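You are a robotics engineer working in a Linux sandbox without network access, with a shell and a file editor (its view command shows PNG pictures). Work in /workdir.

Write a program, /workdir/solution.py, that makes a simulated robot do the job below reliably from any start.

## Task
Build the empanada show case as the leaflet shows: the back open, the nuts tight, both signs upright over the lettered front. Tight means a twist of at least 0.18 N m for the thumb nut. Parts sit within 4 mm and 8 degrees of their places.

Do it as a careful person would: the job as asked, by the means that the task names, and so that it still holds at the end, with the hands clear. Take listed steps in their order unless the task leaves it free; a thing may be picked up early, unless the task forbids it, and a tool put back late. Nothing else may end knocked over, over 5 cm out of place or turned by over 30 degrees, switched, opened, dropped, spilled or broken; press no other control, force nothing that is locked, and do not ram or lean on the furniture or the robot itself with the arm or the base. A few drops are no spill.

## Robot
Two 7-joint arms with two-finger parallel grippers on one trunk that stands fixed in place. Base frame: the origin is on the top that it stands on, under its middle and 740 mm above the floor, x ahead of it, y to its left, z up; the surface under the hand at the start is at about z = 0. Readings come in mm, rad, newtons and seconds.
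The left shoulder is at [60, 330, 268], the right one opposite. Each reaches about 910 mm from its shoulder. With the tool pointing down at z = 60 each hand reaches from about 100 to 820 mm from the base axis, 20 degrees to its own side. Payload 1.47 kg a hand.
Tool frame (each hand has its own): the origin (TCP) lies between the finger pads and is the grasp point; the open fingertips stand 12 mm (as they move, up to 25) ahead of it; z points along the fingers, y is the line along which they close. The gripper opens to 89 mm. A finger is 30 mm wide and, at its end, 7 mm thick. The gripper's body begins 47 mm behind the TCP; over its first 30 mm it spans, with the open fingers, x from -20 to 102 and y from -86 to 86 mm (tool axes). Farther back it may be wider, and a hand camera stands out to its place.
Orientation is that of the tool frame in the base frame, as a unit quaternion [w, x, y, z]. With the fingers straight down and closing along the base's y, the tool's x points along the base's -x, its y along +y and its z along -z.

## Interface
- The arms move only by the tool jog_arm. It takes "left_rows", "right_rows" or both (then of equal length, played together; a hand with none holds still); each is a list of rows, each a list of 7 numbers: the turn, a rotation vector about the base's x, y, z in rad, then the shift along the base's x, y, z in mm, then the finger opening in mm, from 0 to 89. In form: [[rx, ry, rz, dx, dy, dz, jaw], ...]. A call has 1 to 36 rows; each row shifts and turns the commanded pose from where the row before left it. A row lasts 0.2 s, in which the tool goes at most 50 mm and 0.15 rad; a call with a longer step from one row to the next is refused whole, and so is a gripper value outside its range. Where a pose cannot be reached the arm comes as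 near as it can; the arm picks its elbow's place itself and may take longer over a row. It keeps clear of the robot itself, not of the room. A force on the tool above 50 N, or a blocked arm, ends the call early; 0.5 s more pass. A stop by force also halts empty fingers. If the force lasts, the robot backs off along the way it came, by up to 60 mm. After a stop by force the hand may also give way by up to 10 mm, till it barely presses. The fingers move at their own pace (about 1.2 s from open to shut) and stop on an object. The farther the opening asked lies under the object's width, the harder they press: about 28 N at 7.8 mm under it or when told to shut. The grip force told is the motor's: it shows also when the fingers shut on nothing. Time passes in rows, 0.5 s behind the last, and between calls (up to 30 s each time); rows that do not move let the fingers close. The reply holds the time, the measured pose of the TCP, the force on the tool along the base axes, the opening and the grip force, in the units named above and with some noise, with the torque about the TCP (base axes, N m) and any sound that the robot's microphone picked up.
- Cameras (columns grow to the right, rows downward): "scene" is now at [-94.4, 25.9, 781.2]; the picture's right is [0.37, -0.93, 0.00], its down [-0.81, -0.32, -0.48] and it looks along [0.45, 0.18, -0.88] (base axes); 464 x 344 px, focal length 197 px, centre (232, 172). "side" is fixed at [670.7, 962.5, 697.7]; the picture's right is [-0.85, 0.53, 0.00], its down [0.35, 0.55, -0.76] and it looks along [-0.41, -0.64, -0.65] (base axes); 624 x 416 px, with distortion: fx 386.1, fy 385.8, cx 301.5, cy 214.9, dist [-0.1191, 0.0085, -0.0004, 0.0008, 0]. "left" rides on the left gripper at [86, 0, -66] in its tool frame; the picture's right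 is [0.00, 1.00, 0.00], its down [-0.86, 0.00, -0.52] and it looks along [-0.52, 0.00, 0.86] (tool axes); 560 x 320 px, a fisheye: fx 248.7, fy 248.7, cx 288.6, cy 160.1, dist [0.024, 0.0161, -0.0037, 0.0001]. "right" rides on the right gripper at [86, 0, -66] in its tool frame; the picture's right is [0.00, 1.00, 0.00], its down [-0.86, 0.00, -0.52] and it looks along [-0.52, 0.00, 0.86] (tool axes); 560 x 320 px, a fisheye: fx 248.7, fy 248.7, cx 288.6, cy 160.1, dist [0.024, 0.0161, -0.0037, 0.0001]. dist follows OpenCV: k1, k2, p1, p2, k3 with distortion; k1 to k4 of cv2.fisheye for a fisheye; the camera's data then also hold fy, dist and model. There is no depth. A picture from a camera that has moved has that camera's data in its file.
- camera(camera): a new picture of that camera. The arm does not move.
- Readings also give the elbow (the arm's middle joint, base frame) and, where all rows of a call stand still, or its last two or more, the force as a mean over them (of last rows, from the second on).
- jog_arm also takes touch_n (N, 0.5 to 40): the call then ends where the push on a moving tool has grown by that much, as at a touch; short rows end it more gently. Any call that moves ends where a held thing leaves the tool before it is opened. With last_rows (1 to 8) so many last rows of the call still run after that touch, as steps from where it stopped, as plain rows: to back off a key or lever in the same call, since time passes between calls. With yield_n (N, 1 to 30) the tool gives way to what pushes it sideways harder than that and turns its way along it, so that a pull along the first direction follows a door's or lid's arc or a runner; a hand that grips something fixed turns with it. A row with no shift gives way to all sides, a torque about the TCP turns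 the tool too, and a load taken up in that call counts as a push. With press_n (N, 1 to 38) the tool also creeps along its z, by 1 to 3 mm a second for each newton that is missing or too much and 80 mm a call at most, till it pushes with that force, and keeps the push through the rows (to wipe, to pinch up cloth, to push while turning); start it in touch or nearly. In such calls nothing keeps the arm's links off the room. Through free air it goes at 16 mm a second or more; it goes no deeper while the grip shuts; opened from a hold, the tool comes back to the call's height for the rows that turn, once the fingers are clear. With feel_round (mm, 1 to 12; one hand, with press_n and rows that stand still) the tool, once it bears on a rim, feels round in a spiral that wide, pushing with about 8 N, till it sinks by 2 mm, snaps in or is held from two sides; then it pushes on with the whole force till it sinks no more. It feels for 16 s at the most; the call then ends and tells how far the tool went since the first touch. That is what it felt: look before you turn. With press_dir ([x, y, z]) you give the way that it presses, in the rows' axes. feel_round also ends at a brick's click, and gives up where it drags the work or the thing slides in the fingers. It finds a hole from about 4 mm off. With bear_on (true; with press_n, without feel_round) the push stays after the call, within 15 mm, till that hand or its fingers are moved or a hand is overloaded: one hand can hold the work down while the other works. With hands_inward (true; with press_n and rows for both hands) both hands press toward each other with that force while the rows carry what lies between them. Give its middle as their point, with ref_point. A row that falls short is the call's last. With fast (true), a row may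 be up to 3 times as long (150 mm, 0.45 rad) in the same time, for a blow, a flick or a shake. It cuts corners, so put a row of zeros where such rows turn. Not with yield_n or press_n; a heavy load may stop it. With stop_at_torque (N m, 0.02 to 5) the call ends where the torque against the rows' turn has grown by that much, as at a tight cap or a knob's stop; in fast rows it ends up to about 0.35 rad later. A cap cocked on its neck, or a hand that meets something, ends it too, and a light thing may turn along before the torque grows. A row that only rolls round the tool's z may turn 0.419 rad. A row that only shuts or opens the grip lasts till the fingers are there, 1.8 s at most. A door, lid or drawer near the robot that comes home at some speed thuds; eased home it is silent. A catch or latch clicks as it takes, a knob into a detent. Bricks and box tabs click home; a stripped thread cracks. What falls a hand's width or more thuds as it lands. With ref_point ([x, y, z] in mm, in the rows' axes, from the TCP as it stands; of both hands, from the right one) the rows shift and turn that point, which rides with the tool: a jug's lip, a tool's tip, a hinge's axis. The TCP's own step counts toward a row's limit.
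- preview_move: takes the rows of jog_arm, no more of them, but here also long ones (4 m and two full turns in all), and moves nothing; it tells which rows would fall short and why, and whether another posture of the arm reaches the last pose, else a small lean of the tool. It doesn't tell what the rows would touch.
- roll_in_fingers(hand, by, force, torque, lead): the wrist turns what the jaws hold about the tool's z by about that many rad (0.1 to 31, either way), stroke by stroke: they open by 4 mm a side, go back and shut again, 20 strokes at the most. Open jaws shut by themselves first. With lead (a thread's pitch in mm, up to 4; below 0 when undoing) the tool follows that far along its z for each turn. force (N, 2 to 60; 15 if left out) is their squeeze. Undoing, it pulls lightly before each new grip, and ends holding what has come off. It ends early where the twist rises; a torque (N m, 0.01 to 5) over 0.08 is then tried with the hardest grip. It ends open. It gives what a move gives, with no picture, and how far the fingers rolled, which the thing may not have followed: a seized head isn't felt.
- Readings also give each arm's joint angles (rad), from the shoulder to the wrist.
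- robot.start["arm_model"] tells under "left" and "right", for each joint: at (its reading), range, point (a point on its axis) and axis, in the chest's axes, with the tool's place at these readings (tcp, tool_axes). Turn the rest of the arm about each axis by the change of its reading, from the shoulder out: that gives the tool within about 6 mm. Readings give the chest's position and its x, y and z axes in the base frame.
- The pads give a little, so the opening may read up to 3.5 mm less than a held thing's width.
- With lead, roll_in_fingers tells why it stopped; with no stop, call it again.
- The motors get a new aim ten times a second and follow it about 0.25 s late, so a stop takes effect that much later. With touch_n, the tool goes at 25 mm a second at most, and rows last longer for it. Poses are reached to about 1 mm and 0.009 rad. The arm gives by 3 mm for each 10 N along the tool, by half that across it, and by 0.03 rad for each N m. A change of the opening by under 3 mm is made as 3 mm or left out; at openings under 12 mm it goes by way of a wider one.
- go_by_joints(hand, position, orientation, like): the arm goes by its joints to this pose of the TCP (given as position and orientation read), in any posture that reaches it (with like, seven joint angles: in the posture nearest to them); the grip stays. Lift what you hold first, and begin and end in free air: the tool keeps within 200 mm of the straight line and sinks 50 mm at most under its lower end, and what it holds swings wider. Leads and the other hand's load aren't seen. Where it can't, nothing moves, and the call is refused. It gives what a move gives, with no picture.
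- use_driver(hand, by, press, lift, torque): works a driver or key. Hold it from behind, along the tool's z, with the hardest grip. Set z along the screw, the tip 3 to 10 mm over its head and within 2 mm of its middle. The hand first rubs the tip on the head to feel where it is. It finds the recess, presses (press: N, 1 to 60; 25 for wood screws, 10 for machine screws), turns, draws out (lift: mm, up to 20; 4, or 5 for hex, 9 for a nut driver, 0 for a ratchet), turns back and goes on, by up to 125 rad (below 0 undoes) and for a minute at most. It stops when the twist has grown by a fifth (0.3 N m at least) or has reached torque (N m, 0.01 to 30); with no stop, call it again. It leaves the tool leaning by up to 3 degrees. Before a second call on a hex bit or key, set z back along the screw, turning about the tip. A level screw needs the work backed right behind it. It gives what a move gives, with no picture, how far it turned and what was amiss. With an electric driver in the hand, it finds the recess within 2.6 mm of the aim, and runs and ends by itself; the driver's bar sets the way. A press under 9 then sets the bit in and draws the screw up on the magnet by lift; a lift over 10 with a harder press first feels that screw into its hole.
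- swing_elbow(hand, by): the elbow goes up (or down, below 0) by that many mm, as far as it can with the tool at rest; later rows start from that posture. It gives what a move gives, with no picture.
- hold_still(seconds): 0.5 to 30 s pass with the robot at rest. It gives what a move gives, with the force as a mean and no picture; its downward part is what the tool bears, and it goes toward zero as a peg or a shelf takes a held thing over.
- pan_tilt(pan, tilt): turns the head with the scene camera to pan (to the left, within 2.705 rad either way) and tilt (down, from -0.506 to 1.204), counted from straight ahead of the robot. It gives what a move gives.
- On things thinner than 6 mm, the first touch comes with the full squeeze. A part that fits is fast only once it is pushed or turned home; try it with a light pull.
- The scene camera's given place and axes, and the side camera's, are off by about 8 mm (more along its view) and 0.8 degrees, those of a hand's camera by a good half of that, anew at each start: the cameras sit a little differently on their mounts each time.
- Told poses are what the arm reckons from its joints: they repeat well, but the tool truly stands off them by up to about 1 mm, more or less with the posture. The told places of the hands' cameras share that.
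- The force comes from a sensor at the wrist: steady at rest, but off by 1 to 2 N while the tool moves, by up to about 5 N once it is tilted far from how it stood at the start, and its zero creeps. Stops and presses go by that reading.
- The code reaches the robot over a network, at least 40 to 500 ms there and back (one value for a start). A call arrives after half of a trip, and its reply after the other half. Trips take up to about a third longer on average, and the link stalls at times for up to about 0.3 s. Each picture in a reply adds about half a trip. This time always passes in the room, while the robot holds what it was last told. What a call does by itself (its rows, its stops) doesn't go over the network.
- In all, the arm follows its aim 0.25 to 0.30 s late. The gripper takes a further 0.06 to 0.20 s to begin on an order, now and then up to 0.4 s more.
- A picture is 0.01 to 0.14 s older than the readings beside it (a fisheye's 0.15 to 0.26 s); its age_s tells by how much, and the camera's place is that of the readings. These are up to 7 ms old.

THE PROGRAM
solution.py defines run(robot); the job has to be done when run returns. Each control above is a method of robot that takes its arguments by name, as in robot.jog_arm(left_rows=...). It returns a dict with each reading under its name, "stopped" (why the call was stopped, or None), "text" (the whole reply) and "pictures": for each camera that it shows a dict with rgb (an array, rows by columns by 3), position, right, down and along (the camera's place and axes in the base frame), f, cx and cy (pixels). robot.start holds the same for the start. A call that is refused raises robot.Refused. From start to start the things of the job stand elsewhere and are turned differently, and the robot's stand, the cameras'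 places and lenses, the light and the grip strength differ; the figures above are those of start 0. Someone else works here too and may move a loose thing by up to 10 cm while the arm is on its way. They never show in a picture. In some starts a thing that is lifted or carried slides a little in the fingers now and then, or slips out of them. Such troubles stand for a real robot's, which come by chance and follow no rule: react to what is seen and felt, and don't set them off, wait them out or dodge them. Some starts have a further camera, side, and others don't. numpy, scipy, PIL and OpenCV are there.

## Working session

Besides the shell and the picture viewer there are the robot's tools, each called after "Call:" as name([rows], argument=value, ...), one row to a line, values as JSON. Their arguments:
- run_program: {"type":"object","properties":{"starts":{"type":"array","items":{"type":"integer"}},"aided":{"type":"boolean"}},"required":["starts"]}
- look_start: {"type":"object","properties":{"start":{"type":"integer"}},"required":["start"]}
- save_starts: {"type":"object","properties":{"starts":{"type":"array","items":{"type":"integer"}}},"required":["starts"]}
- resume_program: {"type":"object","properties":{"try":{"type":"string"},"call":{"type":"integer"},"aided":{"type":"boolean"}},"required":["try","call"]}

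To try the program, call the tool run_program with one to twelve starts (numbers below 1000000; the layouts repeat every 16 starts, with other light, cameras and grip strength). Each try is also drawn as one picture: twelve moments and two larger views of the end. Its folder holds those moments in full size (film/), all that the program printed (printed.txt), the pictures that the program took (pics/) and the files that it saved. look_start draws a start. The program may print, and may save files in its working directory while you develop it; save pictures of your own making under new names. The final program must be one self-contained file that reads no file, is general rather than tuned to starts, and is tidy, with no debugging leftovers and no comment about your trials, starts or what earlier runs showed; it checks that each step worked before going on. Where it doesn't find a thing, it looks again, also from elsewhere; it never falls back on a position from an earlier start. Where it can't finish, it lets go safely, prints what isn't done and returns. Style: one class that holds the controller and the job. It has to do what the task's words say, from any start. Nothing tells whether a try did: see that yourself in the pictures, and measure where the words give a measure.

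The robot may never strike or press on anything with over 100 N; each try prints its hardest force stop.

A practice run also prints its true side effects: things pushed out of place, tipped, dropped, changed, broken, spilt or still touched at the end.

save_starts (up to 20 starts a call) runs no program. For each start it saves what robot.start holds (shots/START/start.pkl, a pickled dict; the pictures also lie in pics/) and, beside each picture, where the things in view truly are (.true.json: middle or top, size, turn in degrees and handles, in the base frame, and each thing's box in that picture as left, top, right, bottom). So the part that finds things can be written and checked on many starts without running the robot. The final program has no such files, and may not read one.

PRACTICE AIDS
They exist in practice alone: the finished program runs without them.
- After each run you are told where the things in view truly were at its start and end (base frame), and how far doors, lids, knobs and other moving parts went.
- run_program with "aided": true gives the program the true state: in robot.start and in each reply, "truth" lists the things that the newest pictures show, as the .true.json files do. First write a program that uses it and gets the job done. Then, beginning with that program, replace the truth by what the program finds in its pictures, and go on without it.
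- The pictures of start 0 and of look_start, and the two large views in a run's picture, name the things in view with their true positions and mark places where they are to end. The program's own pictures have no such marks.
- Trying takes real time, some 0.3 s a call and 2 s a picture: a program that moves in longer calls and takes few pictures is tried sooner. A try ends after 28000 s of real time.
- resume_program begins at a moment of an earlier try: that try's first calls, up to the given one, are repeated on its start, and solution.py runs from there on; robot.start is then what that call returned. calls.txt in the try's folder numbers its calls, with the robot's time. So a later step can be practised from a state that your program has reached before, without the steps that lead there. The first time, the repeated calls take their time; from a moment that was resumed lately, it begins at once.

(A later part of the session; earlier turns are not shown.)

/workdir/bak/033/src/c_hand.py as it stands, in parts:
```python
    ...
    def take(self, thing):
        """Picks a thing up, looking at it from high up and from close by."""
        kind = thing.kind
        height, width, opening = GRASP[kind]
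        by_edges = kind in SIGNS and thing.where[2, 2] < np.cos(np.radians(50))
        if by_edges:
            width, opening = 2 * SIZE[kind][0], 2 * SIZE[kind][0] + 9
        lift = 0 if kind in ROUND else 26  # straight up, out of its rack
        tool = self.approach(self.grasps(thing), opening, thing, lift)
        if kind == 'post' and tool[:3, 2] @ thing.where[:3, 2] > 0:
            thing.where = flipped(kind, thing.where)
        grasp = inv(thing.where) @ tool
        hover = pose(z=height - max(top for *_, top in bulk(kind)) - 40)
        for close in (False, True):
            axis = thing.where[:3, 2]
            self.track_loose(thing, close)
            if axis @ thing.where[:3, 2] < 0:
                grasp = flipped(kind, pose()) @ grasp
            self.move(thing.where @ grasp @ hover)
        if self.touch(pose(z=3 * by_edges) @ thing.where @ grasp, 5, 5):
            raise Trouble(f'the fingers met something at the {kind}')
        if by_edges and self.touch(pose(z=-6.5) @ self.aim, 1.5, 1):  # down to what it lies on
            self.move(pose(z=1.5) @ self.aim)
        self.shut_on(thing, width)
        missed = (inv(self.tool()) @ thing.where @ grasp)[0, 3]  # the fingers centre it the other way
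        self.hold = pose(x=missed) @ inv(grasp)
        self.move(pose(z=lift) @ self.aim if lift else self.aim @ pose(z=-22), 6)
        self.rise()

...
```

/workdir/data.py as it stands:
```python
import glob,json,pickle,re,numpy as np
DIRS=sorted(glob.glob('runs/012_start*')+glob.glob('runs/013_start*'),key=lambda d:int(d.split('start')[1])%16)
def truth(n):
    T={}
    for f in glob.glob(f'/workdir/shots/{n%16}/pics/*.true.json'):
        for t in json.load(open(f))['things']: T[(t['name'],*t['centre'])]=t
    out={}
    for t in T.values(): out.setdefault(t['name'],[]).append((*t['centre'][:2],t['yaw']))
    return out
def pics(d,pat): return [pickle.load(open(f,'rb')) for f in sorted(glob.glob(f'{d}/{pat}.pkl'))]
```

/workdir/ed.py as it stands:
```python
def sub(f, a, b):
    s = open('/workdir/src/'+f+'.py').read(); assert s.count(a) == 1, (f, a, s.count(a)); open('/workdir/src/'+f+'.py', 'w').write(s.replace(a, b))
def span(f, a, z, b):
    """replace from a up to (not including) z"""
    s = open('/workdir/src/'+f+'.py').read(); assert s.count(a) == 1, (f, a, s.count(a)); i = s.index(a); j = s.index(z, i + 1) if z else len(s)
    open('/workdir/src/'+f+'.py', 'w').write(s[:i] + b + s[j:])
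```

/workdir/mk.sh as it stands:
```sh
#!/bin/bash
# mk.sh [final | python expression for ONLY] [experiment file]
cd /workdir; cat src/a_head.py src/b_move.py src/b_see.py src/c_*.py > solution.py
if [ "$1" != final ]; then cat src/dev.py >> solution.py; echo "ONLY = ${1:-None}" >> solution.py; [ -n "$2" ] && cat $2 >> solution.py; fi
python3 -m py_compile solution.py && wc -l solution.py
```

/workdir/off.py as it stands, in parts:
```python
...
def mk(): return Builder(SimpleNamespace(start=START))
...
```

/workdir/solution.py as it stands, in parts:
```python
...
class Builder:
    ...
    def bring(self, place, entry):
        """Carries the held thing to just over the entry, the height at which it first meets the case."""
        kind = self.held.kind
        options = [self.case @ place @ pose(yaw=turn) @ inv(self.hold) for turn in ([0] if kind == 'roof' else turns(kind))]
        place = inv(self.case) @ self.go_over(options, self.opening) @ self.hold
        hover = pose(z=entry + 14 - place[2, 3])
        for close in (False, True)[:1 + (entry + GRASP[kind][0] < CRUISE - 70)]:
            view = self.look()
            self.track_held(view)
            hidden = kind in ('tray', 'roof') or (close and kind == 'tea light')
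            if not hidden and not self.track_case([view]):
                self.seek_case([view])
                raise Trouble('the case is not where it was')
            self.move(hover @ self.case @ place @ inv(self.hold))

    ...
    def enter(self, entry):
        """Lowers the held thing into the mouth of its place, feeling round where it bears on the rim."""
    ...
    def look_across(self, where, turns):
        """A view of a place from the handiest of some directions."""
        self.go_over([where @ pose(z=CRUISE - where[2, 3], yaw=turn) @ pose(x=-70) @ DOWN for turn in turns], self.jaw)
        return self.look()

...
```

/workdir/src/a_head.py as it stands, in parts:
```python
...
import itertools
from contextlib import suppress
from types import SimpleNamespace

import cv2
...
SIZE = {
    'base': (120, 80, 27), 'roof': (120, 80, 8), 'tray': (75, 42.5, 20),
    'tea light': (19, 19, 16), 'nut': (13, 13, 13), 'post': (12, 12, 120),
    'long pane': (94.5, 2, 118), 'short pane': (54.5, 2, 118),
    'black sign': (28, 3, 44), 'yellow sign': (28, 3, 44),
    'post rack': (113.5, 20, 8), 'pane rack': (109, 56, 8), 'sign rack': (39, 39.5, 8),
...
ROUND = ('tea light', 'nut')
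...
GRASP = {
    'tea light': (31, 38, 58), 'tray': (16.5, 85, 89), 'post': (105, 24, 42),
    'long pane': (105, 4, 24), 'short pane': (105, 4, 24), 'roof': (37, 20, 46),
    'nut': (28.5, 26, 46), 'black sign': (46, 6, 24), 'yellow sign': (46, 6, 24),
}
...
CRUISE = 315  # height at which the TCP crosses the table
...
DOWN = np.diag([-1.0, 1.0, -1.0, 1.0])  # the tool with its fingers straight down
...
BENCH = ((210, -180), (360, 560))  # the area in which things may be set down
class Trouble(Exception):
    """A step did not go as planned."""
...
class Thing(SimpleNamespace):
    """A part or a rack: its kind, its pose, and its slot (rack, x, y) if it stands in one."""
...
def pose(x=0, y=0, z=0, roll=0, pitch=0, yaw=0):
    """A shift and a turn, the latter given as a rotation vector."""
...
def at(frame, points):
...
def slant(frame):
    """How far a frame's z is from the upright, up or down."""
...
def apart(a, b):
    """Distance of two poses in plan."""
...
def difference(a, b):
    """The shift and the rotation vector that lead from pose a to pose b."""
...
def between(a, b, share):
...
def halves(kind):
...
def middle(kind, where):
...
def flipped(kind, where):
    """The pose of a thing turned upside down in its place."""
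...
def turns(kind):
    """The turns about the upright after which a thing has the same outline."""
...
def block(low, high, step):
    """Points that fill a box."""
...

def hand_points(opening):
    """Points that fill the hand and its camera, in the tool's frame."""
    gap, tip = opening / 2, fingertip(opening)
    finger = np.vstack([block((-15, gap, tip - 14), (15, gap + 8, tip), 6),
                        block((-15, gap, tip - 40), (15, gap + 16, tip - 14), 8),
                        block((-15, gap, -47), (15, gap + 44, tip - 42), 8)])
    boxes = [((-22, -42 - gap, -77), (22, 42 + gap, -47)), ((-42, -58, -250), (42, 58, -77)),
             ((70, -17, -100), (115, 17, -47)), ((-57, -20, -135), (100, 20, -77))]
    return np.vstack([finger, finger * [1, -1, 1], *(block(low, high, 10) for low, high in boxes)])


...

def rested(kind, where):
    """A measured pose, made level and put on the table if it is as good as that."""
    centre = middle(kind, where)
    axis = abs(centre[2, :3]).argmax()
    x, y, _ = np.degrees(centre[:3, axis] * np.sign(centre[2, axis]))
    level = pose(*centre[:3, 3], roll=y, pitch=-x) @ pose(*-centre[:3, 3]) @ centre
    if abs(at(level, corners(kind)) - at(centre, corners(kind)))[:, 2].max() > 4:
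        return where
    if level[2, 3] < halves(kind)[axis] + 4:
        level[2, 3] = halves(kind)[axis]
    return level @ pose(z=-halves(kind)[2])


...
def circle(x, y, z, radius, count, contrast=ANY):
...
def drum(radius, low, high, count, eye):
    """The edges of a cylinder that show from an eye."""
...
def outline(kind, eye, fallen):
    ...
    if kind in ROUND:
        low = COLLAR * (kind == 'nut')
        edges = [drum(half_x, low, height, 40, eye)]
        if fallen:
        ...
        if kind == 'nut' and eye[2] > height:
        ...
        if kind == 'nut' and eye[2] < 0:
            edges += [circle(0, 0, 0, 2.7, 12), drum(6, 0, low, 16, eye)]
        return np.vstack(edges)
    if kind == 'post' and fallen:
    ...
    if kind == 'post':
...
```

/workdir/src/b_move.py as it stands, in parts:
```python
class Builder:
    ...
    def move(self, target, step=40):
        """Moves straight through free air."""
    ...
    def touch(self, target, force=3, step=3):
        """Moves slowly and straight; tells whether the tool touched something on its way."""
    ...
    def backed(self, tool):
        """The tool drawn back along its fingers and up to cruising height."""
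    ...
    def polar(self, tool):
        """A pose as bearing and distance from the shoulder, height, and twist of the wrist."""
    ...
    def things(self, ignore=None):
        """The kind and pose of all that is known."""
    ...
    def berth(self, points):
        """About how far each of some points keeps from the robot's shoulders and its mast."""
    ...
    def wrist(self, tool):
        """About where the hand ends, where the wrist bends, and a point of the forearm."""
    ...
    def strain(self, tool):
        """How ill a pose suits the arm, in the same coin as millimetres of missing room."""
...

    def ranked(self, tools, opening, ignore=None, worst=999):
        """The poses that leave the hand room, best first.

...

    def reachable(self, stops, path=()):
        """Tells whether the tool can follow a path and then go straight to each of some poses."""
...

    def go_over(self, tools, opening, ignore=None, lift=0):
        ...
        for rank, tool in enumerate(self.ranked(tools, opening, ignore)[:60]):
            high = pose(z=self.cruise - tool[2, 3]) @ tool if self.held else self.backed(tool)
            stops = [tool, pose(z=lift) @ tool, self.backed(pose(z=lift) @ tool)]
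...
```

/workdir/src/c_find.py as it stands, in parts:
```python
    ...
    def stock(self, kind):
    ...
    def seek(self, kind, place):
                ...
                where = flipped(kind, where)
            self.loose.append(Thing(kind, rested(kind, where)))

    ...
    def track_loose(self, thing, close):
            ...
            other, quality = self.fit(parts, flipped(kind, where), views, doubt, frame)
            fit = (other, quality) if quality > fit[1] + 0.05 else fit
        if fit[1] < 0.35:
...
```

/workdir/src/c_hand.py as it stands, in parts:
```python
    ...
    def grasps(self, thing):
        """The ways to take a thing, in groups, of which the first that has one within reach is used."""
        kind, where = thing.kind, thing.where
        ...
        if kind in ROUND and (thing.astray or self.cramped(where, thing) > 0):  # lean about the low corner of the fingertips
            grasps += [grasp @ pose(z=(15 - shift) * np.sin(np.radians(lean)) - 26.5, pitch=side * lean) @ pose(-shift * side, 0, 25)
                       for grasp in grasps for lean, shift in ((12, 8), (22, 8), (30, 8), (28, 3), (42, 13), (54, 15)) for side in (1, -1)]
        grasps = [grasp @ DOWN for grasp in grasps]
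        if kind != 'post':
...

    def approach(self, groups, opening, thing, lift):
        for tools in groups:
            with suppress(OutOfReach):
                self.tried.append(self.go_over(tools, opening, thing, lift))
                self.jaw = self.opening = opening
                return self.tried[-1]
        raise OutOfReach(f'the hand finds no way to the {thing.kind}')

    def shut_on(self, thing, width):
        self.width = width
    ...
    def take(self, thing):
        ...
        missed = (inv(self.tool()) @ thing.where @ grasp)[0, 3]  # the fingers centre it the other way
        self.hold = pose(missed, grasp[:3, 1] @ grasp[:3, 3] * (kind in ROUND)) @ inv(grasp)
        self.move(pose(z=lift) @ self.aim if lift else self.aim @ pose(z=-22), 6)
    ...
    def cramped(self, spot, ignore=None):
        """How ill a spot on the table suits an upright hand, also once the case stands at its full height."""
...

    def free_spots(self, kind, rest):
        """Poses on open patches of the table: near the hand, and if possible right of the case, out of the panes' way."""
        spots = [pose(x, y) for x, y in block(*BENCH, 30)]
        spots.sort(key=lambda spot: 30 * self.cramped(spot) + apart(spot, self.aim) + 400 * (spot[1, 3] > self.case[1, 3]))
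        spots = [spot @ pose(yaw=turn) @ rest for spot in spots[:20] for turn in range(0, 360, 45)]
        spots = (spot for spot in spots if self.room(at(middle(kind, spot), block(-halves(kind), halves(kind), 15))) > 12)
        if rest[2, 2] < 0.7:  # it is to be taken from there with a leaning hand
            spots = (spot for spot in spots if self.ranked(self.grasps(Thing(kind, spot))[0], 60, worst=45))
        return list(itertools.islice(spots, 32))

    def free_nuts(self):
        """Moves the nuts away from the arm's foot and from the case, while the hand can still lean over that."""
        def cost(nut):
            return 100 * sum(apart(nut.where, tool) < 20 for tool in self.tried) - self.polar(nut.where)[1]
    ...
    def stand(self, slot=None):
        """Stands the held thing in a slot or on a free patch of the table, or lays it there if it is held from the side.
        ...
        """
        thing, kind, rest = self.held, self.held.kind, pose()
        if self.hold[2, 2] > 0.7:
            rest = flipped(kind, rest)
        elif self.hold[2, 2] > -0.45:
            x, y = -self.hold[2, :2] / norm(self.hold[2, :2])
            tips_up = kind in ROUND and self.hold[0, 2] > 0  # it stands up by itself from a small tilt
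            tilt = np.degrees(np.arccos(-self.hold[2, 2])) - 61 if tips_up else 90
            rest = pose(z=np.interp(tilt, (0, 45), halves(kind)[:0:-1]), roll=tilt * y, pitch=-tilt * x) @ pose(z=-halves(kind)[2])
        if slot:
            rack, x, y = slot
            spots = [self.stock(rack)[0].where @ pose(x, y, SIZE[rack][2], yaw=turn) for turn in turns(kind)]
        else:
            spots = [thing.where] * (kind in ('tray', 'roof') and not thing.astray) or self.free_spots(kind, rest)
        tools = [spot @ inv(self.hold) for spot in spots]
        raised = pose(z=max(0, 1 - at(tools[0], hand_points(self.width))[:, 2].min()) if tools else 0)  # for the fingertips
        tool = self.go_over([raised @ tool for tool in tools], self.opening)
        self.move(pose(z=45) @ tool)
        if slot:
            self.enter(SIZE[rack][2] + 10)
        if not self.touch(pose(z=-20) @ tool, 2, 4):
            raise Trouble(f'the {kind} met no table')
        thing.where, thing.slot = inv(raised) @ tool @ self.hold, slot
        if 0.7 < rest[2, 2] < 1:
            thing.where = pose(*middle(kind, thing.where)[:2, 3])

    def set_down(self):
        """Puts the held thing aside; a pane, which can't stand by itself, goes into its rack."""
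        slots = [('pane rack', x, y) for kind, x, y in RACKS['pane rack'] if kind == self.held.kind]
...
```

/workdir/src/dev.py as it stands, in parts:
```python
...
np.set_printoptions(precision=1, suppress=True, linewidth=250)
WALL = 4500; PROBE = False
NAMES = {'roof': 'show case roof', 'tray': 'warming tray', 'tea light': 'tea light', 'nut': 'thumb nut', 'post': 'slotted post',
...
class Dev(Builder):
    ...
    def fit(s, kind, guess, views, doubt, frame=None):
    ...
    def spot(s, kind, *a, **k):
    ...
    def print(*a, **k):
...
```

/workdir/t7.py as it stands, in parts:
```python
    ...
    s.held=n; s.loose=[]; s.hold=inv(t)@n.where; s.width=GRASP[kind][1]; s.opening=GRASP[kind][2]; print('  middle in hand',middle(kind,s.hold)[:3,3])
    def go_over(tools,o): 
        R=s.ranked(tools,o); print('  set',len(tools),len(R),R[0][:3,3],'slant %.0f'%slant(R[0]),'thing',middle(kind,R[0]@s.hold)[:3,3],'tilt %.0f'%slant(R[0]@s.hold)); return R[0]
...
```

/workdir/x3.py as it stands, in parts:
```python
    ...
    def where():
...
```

```bash
cd /workdir && mkdir -p bak/035 && cp -r src bak/035/ && grep -n "ranked\|go_over\|rested(" src/*.py x*.py | grep -v "^x[1-7]" && cat > e1.py <<'EOF'
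from ed import *
sub('a_head', """            edges += [circle(0, 0, 0, 2.7, 12), drum(6, 0, low, 16, eye)]
""", """            collar = np.vstack([circle(0, 0, z, 7, 24) for z in (0, low)])
            near = ((eye - collar[:, :3]) * collar[:, :3])[:, :2].sum(1) > 2.8 * norm(eye[:2])
            edges += [circle(0, 0, 0, 3.7, 16), collar[near]]
""")
sub('c_find', "quality > fit[1] + 0.05", "quality > fit[1] + 0.1")
sub('a_head', 'def rested(kind, where):\n    """A measured pose, made level and put on the table if it is as good as that."""',
    'def rested(kind, where, slack):\n    """A pose made level and put on the table, unless that would raise or lower a corner by more than the slack."""')
sub('a_head', "[:, 2].max() > 4:\n        return where", "[:, 2].max() > slack:\n        return where")
sub('c_find', "rested(kind, where)))", "rested(kind, where, 4)))")
sub('a_head', "from contextlib import suppress\n", "from contextlib import suppress\nfrom functools import lru_cache\n")
sub('a_head', "def hand_points(opening):", "@lru_cache(maxsize=16)\ndef hand_points(opening):")
span('b_move', "    def ranked(", "    def reachable(", '''    def cost(self, tool, opening, ignore=None):
        """How bad a pose is; without room for the hand it is infinitely so.

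        Good ones are easy for the arm, upright, not tried yet, and keep away from the leaflet behind the things.
        """
        if tool[2, 2] > -0.47:
            return np.inf
        back, high = tool @ pose(z=-50), self.backed(tool)
        way = [tool] if slant(tool) < 3 else [tool, back, between(back, high, 0.35)]
        points = np.vstack([at(where, hand_points(opening)) for where in way])
        x, y, z = points.T
        room = min(self.room(points, ignore), self.room(self.wrist(tool), ignore) - 60) if z.min() > 0 else -9
        if room < -1:
            return np.inf
        room = min(room, self.berth(points).min() - 3)
        return (max(0, 20 - room) + 4 * max(0, 4 - room) + 100 * (room < -1) + max(map(self.strain, [*way, high]))
                + sum(max(0, 35 - norm(difference(tool, other)) / 2) for other in self.tried)
                + 12 * (slant(tool) > 8) + slant(tool) / 5 + ((x - 0.3 * z - 400)[y < 330].max(initial=0) / 35) ** 2
                + abs(self.polar(tool)[3] - self.polar(self.aim)[3]) / 120)

''')
span('b_move', "    def go_over(", "            high = pose(z=self.cruise", '''    def go_over(self, groups, opening, ignore=None, lift=0):
        """Brings the hand high over the best of some poses that it can reach and leave, and returns that pose.

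        The poses come in groups, of which each is a worse choice than the one before.
        """
        rated = [(self.cost(tool, opening, ignore) + 55 * rank, tool) for rank, tools in enumerate(groups)
                 for tool in sorted(tools, key=lambda tool: self.strain(tool) + 999 * (tool[2, 2] > -0.47))[:240]]
        rated = sorted((pair for pair in rated if pair[0] < np.inf), key=lambda pair: pair[0])
        for rank, (_, tool) in enumerate(rated[:80]):
''')
sub('c_hand', '"""The ways to take a thing, in groups, of which the first that has one within reach is used."""', '"""The ways to take a thing, in groups, the handiest first."""')
sub('c_hand', """            grasps += [grasp @ pose(z=(15 - shift) * np.sin(np.radians(lean)) - 26.5, pitch=side * lean) @ pose(-shift * side, 0, 25)
                       for grasp in grasps for lean, shift in ((12, 8), (22, 8), (30, 8), (28, 3), (42, 13), (54, 15)) for side in (1, -1)]
""", """            leans = (12, 8), (22, 8), (32, 8), (22, 3), (26, 3), (30, 3), (42, 13), (54, 15)
            grasps += [grasp @ pose(z=(15 - shift) * np.sin(np.radians(lean)) - 26.5, pitch=side * lean)
                       @ pose(-shift * side, 0, 25) for grasp in grasps for lean, shift in leans for side in (1, -1)]
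""")
span('c_hand', "    def approach(", "    def shut_on(", '''    def approach(self, groups, opening, thing, lift):
        self.tried.append(self.go_over(groups, opening, thing, lift))
        self.jaw = self.opening = opening
        return self.tried[-1]

''')
sub('c_hand', "pose(missed, grasp[:3, 1] @ grasp[:3, 3] * (kind in ROUND)) @ inv(grasp)", "pose(x=missed) @ inv(grasp)")
span('c_hand', "    def free_spots(", "    def free_nuts(", '''    def free_spots(self, kind, rest):
        """Two groups of poses on open patches of the table: the best are near the hand, and out of the panes' way."""
        def suits(spot):
            if self.room(at(middle(kind, spot), block(-halves(kind), halves(kind), 15))) < 12:
                return False
            return rest[2, 2] > 0.7 or any(self.cost(tool, 60) < 45 for tool in self.grasps(Thing(kind, spot))[0])

        spots = [pose(x, y) for x, y in block(*BENCH, 30)]
        spots.sort(key=lambda spot: 30 * self.cramped(spot) + apart(spot, self.aim) + 400 * (spot[1, 3] > self.case[1, 3]))
        return [list(filter(suits, [spot @ pose(yaw=turn) @ rest for spot in group for turn in range(0, 360, 45)]))
                for group in (spots[:4], spots[4:60:3])]

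''')
span('c_hand', "        thing, kind, rest = self.held, self.held.kind, pose()", "    def set_down(", '''        thing, kind, rest = self.held, self.held.kind, pose()
        if self.hold[2, 2] > 0.7:
            rest = flipped(kind, rest)
        elif self.hold[2, 2] > -0.45:
            x, y = -self.hold[2, :2] / norm(self.hold[2, :2])
            tilt, lean = 90, np.degrees(np.arccos(-self.hold[2, 2]))
            if kind in ROUND:  # from a small tilt it tips on to its foot or its rim by itself
                tilt = lean - 61 if self.hold[0, 2] > 0 else max(90, lean - 23)
            height = np.interp(tilt, (0, 45), halves(kind)[:0:-1])
            rest = pose(z=height, roll=tilt * y, pitch=-tilt * x) @ pose(z=-halves(kind)[2])
        if slot:
            rack, x, y = slot
            groups = [[self.stock(rack)[0].where @ pose(x, y, SIZE[rack][2], yaw=turn) for turn in turns(kind)]]
        elif kind in ('tray', 'roof') and not thing.astray:
            groups = [[thing.where]]
        else:
            groups = self.free_spots(kind, rest)
        raised = pose(z=max(0, 1 - at(rest @ inv(self.hold), hand_points(self.width))[:, 2].min()))  # for the fingertips
        tool = self.go_over([[raised @ spot @ inv(self.hold) for spot in spots] for spots in groups], self.opening)
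        self.move(pose(z=45) @ tool)
        if slot:
            self.enter(SIZE[rack][2] + 10)
        if not self.touch(pose(z=-20) @ tool, 2, 4):
            raise Trouble(f'the {kind} met no table')
        thing.where, thing.slot = rested(kind, inv(raised) @ tool @ self.hold, 20), slot

''')
sub('c_job', "self.go_over(options, self.opening)", "self.go_over([options], self.opening)")
sub('c_job', "self.go_over([where @ pose(z=CRUISE - where[2, 3], yaw=turn) @ pose(x=-70) @ DOWN for turn in turns], self.jaw)",
    "self.go_over([[where @ pose(z=CRUISE - where[2, 3], yaw=turn) @ pose(x=-70) @ DOWN for turn in turns]], self.jaw)")
EOF
python3 e1.py && ./mk.sh && cat x9.py && cat t7.py
```

```text
src/a_head.py:192:def rested(kind, where):
src/b_move.py:210:    def ranked(self, tools, opening, ignore=None, worst=999):
src/b_move.py:237:    def go_over(self, tools, opening, ignore=None, lift=0):
src/b_move.py:239:        for rank, tool in enumerate(self.ranked(tools, opening, ignore)[:60]):
src/c_find.py:115:            self.loose.append(Thing(kind, rested(kind, where)))
src/c_hand.py:26:                self.tried.append(self.go_over(tools, opening, thing, lift))
src/c_hand.py:149:            spots = (spot for spot in spots if self.ranked(self.grasps(Thing(kind, spot))[0], 60, worst=45))
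src/c_hand.py:183:        tool = self.go_over([raised @ tool for tool in tools], self.opening)
src/c_job.py:8:        place = inv(self.case) @ self.go_over(options, self.opening) @ self.hold
src/c_job.py:194:        self.go_over([where @ pose(z=CRUISE - where[2, 3], yaw=turn) @ pose(x=-70) @ DOWN for turn in turns], self.jaw)
src/dev.py:86:    def go_over(s, tools, opening, ignore=None, lift=0):
src/dev.py:87:        t = super().go_over(tools, opening, ignore, lift)
x8.py:13:            s.go_over(options, s.opening); s.move(s.case @ pose(0, -dx) @ inv(s.case) @ pose(z=z) @ s.aim); s.drop = 0; s.follow([s.aim]); s.drop = None
1783 solution.py
WALL = 1500
import re
def grid(s, spots):
    out = []; s.say = lambda *a: None
    for xy in spots:
        nut = min(s.stock('nut'), key=lambda t: norm(t.where[:2, 3] - xy)); rows = []
        away = nut.where[:2, 3] - s.shoulder[:2]
        for turn in range(0, 360, 15):
            for lean, shift in ((22, 3), (26, 3), (30, 3), (30, 8), (36, 8), (42, 13), (48, 13), (54, 15)):
                for side in (1, -1):
                    g = nut.where @ pose(0, 0, 28.5, yaw=turn) @ pose(z=(15 - shift) * np.sin(np.radians(lean)) - 26.5, pitch=side * lean) @ pose(-shift * side, 0, 25) @ DOWN
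                    for off, jaw in ((0, 46), (7, 46), (14, 60)):
                        t = g @ pose(y=off * np.sign(g[:2, 1] @ away))
                        if not s.strain(t) < 50: continue
                        p = at(t, hand_points(jaw)); room = min(s.room(p, nut), s.room(s.wrist(t), nut) - 60); berth = s.berth(p).min()
                        if room > -1 and berth > -14 and p[:, 2].min() > 0: rows.append((max(0, 6 - room) + max(0, 10 - berth) + s.strain(t) / 3, turn, lean, shift, side, off, jaw, t, room, berth))
        rows.sort(key=lambda r: r[0]); s.travel(s.upright(*s.polar(nut.where)[:1], 260, CRUISE, 0))
        for r in rows[:150]:
            t, jaw = r[7], r[6]; res = []
            for shares in (np.linspace(0, 1, 9)[1:], (0.15, .3, .45, .6, .75, .9, .92, .94, .96, .98, 1)):
                high = s.backed(t); path = s.sweep(high, np.linspace(0.1, 1, 10)) + [between(high, t, k) for k in shares] + [between(t, high, k) for k in (.02, .04, .06, .08, .2, .35, .5, .65, .8, 1)]
                text = s.robot.preview_move(left_rows=s.rows(path, itertools.repeat(jaw)))['text']
                m = re.search(r'short by ([0-9.]+) mm', text); res.append(0 if 'every row is in reach' in text else float(m.group(1)) + .1 if m else -1)
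            out.append((tuple(xy), *r[1:], s.strain(t), s.polar(t)[3], res))
        pickle.dump(out, open('grid.pkl', 'wb'))
    del s.say
def job(s):
    s.use('right'); s.travel(s.upright(-65, 470, CRUISE + 85, 35)); s.use('left')
    n = s.layout(); s.survey('nut')
    if n == 3:
        s.loose = [t for t in s.loose if t.kind != 'nut' or t.where[0, 3] < 159 and t.where[1, 3] > 240]
        return grid(s, [np.array([157.5, 322]), np.array([135, 270])])
    if n == 7:
        return grid(s, [np.array([176, 357]), np.array([142, 265])])
    for kind in ('nut', 'tea light', 'nut') if n % 2 else ('nut', 'nut'):
        if s.reading['time'] > 480: break
        nut = min(s.stock(kind), key=lambda t: s.cramped(t.where, t) + 1000 * getattr(t, 'done', 0)); nut.done = 1; s.tried = []
        nut.where = flipped(kind, nut.where); plain = Dev.track_loose
        s.say('=== turning a', kind, 'over')
        Dev.track_loose = lambda s, thing, close: plain(s, thing, False) if slant(thing.where) > 20 else s.look()
        try:
            for _ in range(4):
                s.take(nut); s.set_down()
                if nut.where[2, 2] > 0.9: break
            Dev.track_loose = plain
            if kind == 'tea light': s.look_round(nut.where); nut.where = flipped(kind, nut.where)
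            s.say('=== and back'); s.tried = []
            s.stock = lambda k: [nut] if k == kind else Builder.stock(s, k)
            s.fetch(kind); del s.stock; s.set_down(); s.look(); print('flipped', kind, s.reading['time'])
        except Trouble as e:
            print('TROUBLE', e); s.__dict__.pop('stock', 0); s.clear_hand()
            if 'left' in str(e): s.survey(kind)
        Dev.track_loose = plain
Dev.run = job
from off import *
s=mk(); s.case=pose(374,225,yaw=-81); s.aim=pose(300,0,315,yaw=-67)@DOWN
for kind in ROUND:
  n=Thing(kind,flipped(kind,pose(300,-50))); s.loose=[n]
  for step in range(3):
    g=s.grasps(n); R=[s.ranked(x,GRASP[kind][2],n) for x in g]; t=next(x for x in R if x)[0]; print(kind,[len(x) for x in R],'take',t[:3,3],'slant %.0f'%slant(t),'low %.1f'%at(t,hand_points(GRASP[kind][2]))[:,2].min(),'cam z %.0f'%at(t,[86,0,-66])[2])
    s.held=n; s.loose=[]; s.hold=inv(t)@n.where; s.width=GRASP[kind][1]; s.opening=GRASP[kind][2]; print('  middle in hand',middle(kind,s.hold)[:3,3])
    def go_over(tools,o): 
        R=s.ranked(tools,o); print('  set',len(tools),len(R),R[0][:3,3],'slant %.0f'%slant(R[0]),'thing',middle(kind,R[0]@s.hold)[:3,3],'tilt %.0f'%slant(R[0]@s.hold)); return R[0]
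    s.go_over=go_over; s.move=lambda *a:0; s.touch=lambda *a:True
    t0=time.time(); s.stand(); s.loose=[n]; s.held=None; print('  now',n.where[:3,3],n.where[:3,2],time.time()-t0)
```

```bash
cd /workdir && cat off.py | head -40 && cat > t7.py <<'EOF'
from off import *
s=mk(); s.case=pose(374,225,yaw=-81); s.aim=pose(300,0,315,yaw=-67)@DOWN
s.travel=lambda *a:0; s.reachable=lambda *a:True
for kind in ROUND:
  n=Thing(kind,flipped(kind,pose(300,-50))); s.loose=[n]
  for step in range(3):
    t0=time.time(); g=s.grasps(n); t=s.go_over(g,GRASP[kind][2],n); print(kind,[len(x) for x in g],'take',t[:3,3],'slant %.0f'%slant(t),'low %.1f'%at(t,hand_points(GRASP[kind][2]))[:,2].min(),'cam z %.0f'%at(t,[86,0,-66])[2], 'cost %.0f'%s.cost(t,GRASP[kind][2],n), time.time()-t0)
    s.held=n; s.loose=[]; s.hold=inv(t)@n.where; s.width=GRASP[kind][1]; s.opening=GRASP[kind][2]; print('  middle in hand',middle(kind,s.hold)[:3,3])
    def go_over(groups,o): 
        R=type(s).go_over(s,groups,o); print('  set',[len(x) for x in groups],R[:3,3],'slant %.0f'%slant(R),'thing',middle(kind,R@s.hold)[:3,3],'tilt %.0f'%slant(R@s.hold)); return R
    s.go_over=go_over; s.move=lambda *a:0; s.touch=lambda *a:True
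    t0=time.time(); s.stand(); del s.go_over; s.loose=[n]; s.held=None; print('  now',n.where[:3,3],n.where[:3,2],time.time()-t0)
EOF
python3 t7.py
```

```text
import os; os.environ["OPENBLAS_NUM_THREADS"]="1"
import sys,time; sys.path.insert(0,'/workdir')
exec(''.join(open('/workdir/src/%s.py'%n).read() for n in ('a_head','b_move','b_see','c_find','c_hand','c_job')))
from data import *
from eng import save
np.set_printoptions(precision=2,suppress=True,linewidth=220)
START=pickle.load(open('/workdir/shots/0/start.pkl','rb'))
def mk(): return Builder(SimpleNamespace(start=START))
def dv(s,p):
    T=pose(*p['tool'][0]); T[:3,:3]=p['tool'][1]; return s.develop(p,T,p['width'])
def six(T): return np.r_[T[:3,3],np.degrees(Rotation.from_matrix(T[:3,:3]).as_rotvec())]
def xyw(T): return np.r_[T[:2,3],heading(T)]
def draw(s,v,items,sc=2,crop=None):
    im=cv2.resize(np.clip(v.rgb*(0.7+0.4*v.free[...,None]),0,255).astype(np.uint8),None,fx=sc,fy=sc,interpolation=cv2.INTER_CUBIC); c=np.array(im.shape[1::-1])/2
    for kind,T in items:
        p=s.probe(v,kind,T,2)
        if not len(p.points): continue
        o,f=s.peaks(p); c=((p.pixels.min(0)+p.pixels.max(0))/2+.5)*sc
        for u,oo,ff in zip(p.pixels,o,f): cv2.circle(im,tuple(int(round(a)) for a in (u+.5)*sc-.5),1,(0,255,0) if ff and abs(oo)<1 else (255,0,255),-1)
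    if crop: im=cv2.getRectSubPix(im,(crop,crop),tuple(map(float,c)))
    return im[::-1,::-1].copy()
class Run:
    def __init__(r,d):
        r.d=glob.glob('/workdir/runs/'+d)[0]; r.views,r.fits=pickle.load(open(r.d+'/log.pkl','rb')); r.s=mk(); r.s.mount=r.fits[-1]['mount']; r.s.white=r.fits[-1]['white']
    def view(r,i,mask=False):
        m=r.views[i]; v=r.s.develop(dict(m['lens'],rgb=cv2.imread(r.d+'/v%03d.png'%i)[:,:,::-1]),m['tool'],m['width']); v.index=i
        if mask and m['held']: r.s.mask_held(v,*m['held'])
        return v
    def refit(r,k,**o):
        f={**r.fits[k],**o}; return r.s.fit(f.get('parts',f['kind']),f['guess'],[r.view(i,f['frame'] is None) for i in f['views']],f['doubt'],f['frame'])
    def show(r,k,sc=2,crop=None,again=False,which=-1):
        f=r.fits[k]; w,q=r.refit(k) if again else (f['where'],f['q'])
        im=draw(r.s,r.view(f['views'][which],f['frame'] is None),[(f.get('parts',f['kind']),w)],sc,crop); cv2.putText(im,'%s #%d %s %.2f'%(r.d.split('start')[1],k,f['kind'],q),(4,14),0,.5,(0,255,255),1); return im
def terr(r,f,w):
    from types import SimpleNamespace as N
    NAMES = {'roof': 'show case roof', 'tray': 'warming tray', 'tea light': 'tea light', 'nut': 'thumb nut', 'post': 'slotted post','base': 'show case base', 'black sign': 'black flavour sign', 'yellow sign': 'yellow flavour sign','long pane': 'long pane', 'short pane': 'short pane'}
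    T=[t for i in f['views'] for t in r.views[i]['truth'] if t['name']==NAMES.get(f['kind'])]
    if not T: return None
    t=min(T,key=lambda t:norm(t['centre'][:2]-w[:2,3])); return np.r_[w[:2,3]-t['centre'][:2],(heading(w)-t['yaw']+45)%90-45]
def resid(r,k,w=None):
tea light [24, 408] take [287.11 -53.45  30.14] slant 60 low 6.5 cam z 138 cost 40 4.881790637969971
  middle in hand [-12.5    0.    22.62]
  set [25, 90] [289.65  -7.67  34.94] slant 23 thing [270.   -2.4  19. ] tilt 83
  now [277.69  -4.59  19.01] [-0.96  0.27 -0.  ] 6.143803119659424
tea light [2, 2, 2] take [254.88   1.91  37.49] slant 12 low 13.5 cam z 84 cost 17 0.059722185134887695
  middle in hand [-11.5    0.    21.38]
  set [32, 152] [320.76 -81.89  32.58] slant 61 thing [330.   -91.2   12.16] tilt 17
  now [329.98 -91.18   4.16] [ 0. -0.  1.] 3.493095874786377
tea light [408] take [330.07 -91.27  35.16] slant 0 low 13.7 cam z 101 cost 0 4.128300189971924
  middle in hand [-0.  0. 23.]
  set [32, 152] [300. -32.  31.] slant 0 thing [300. -32.   8.] tilt 0
  now [300. -32.   0.] [ 0. -0.  1.] 1.7103652954101562
nut [24, 408] take [287.11 -53.45  26.64] slant 60 low 2.1 cam z 134 cost 40 4.971526861190796
  middle in hand [-10.77  -0.    21.62]
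  set [25, 90] [287.74  -7.15  30.06] slant 23 thing [270.    -2.4   14.36] tilt 83
  now [276.25  -4.18  13.01] [-0.96  0.27 -0.  ] 6.073340892791748
nut [2, 2, 2] take [252.96   2.46  31.49] slant 12 low 5.8 cam z 78 cost 17 0.05965924263000488
  middle in hand [-13.46  -0.    21.79]
  set [32, 152] [321.17 -82.3   31.29] slant 61 thing [330.   -91.2    8.96] tilt 17
  now [329.98 -91.18   0.  ] [ 0. -0.  1.] 3.356290578842163
nut [24] take [330.07 -91.27  28.5 ] slant 0 low 5.3 cam z 95 cost 0 0.17656993865966797
  middle in hand [-0.  0. 22.]
  set [32, 152] [300.  -32.   28.5] slant 0 thing [300.  -32.    6.5] tilt 0
  now [300. -32.   0.] [ 0. -0.  1.] 1.7181270122528076
```

```bash
cd /workdir && cat > e1.py <<'EOF'
from ed import *
sub('a_head', "halves(kind)[axis] + 4:", "halves(kind)[axis] + slack:")
sub('a_head', '"""A pose made level and put on the table, unless that would raise or lower a corner by more than the slack."""', '"""A pose made level and put on the table, where that raises or lowers no corner by more than the slack."""')
sub('c_hand', "        thing.where, thing.slot = rested(kind, inv(raised) @ tool @ self.hold, 20), slot\n",
 "        thing.where, thing.slot = rested(kind, inv(raised) @ tool @ self.hold, 4 if slot else 20), slot\n")
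EOF
python3 e1.py && python3 t7.py | grep now && sed -i 's/^WALL = 4500/WALL = 5400/' src/dev.py && ./mk.sh
```

```text
  now [277.69  -4.59  19.01] [-0.96  0.27 -0.  ] 6.153588533401489
  now [329.98 -91.18   0.  ] [ 0. -0.  1.] 3.3178977966308594
  now [300. -32.   0.] [ 0. -0.  1.] 1.4500696659088135
  now [276.25  -4.18  13.01] [-0.96  0.27 -0.  ] 6.063223838806152
  now [329.98 -91.18   0.  ] [ 0. -0.  1.] 3.2454721927642822
  now [300. -32.   0.] [ 0. -0.  1.] 1.433121681213379
1783 solution.py
```

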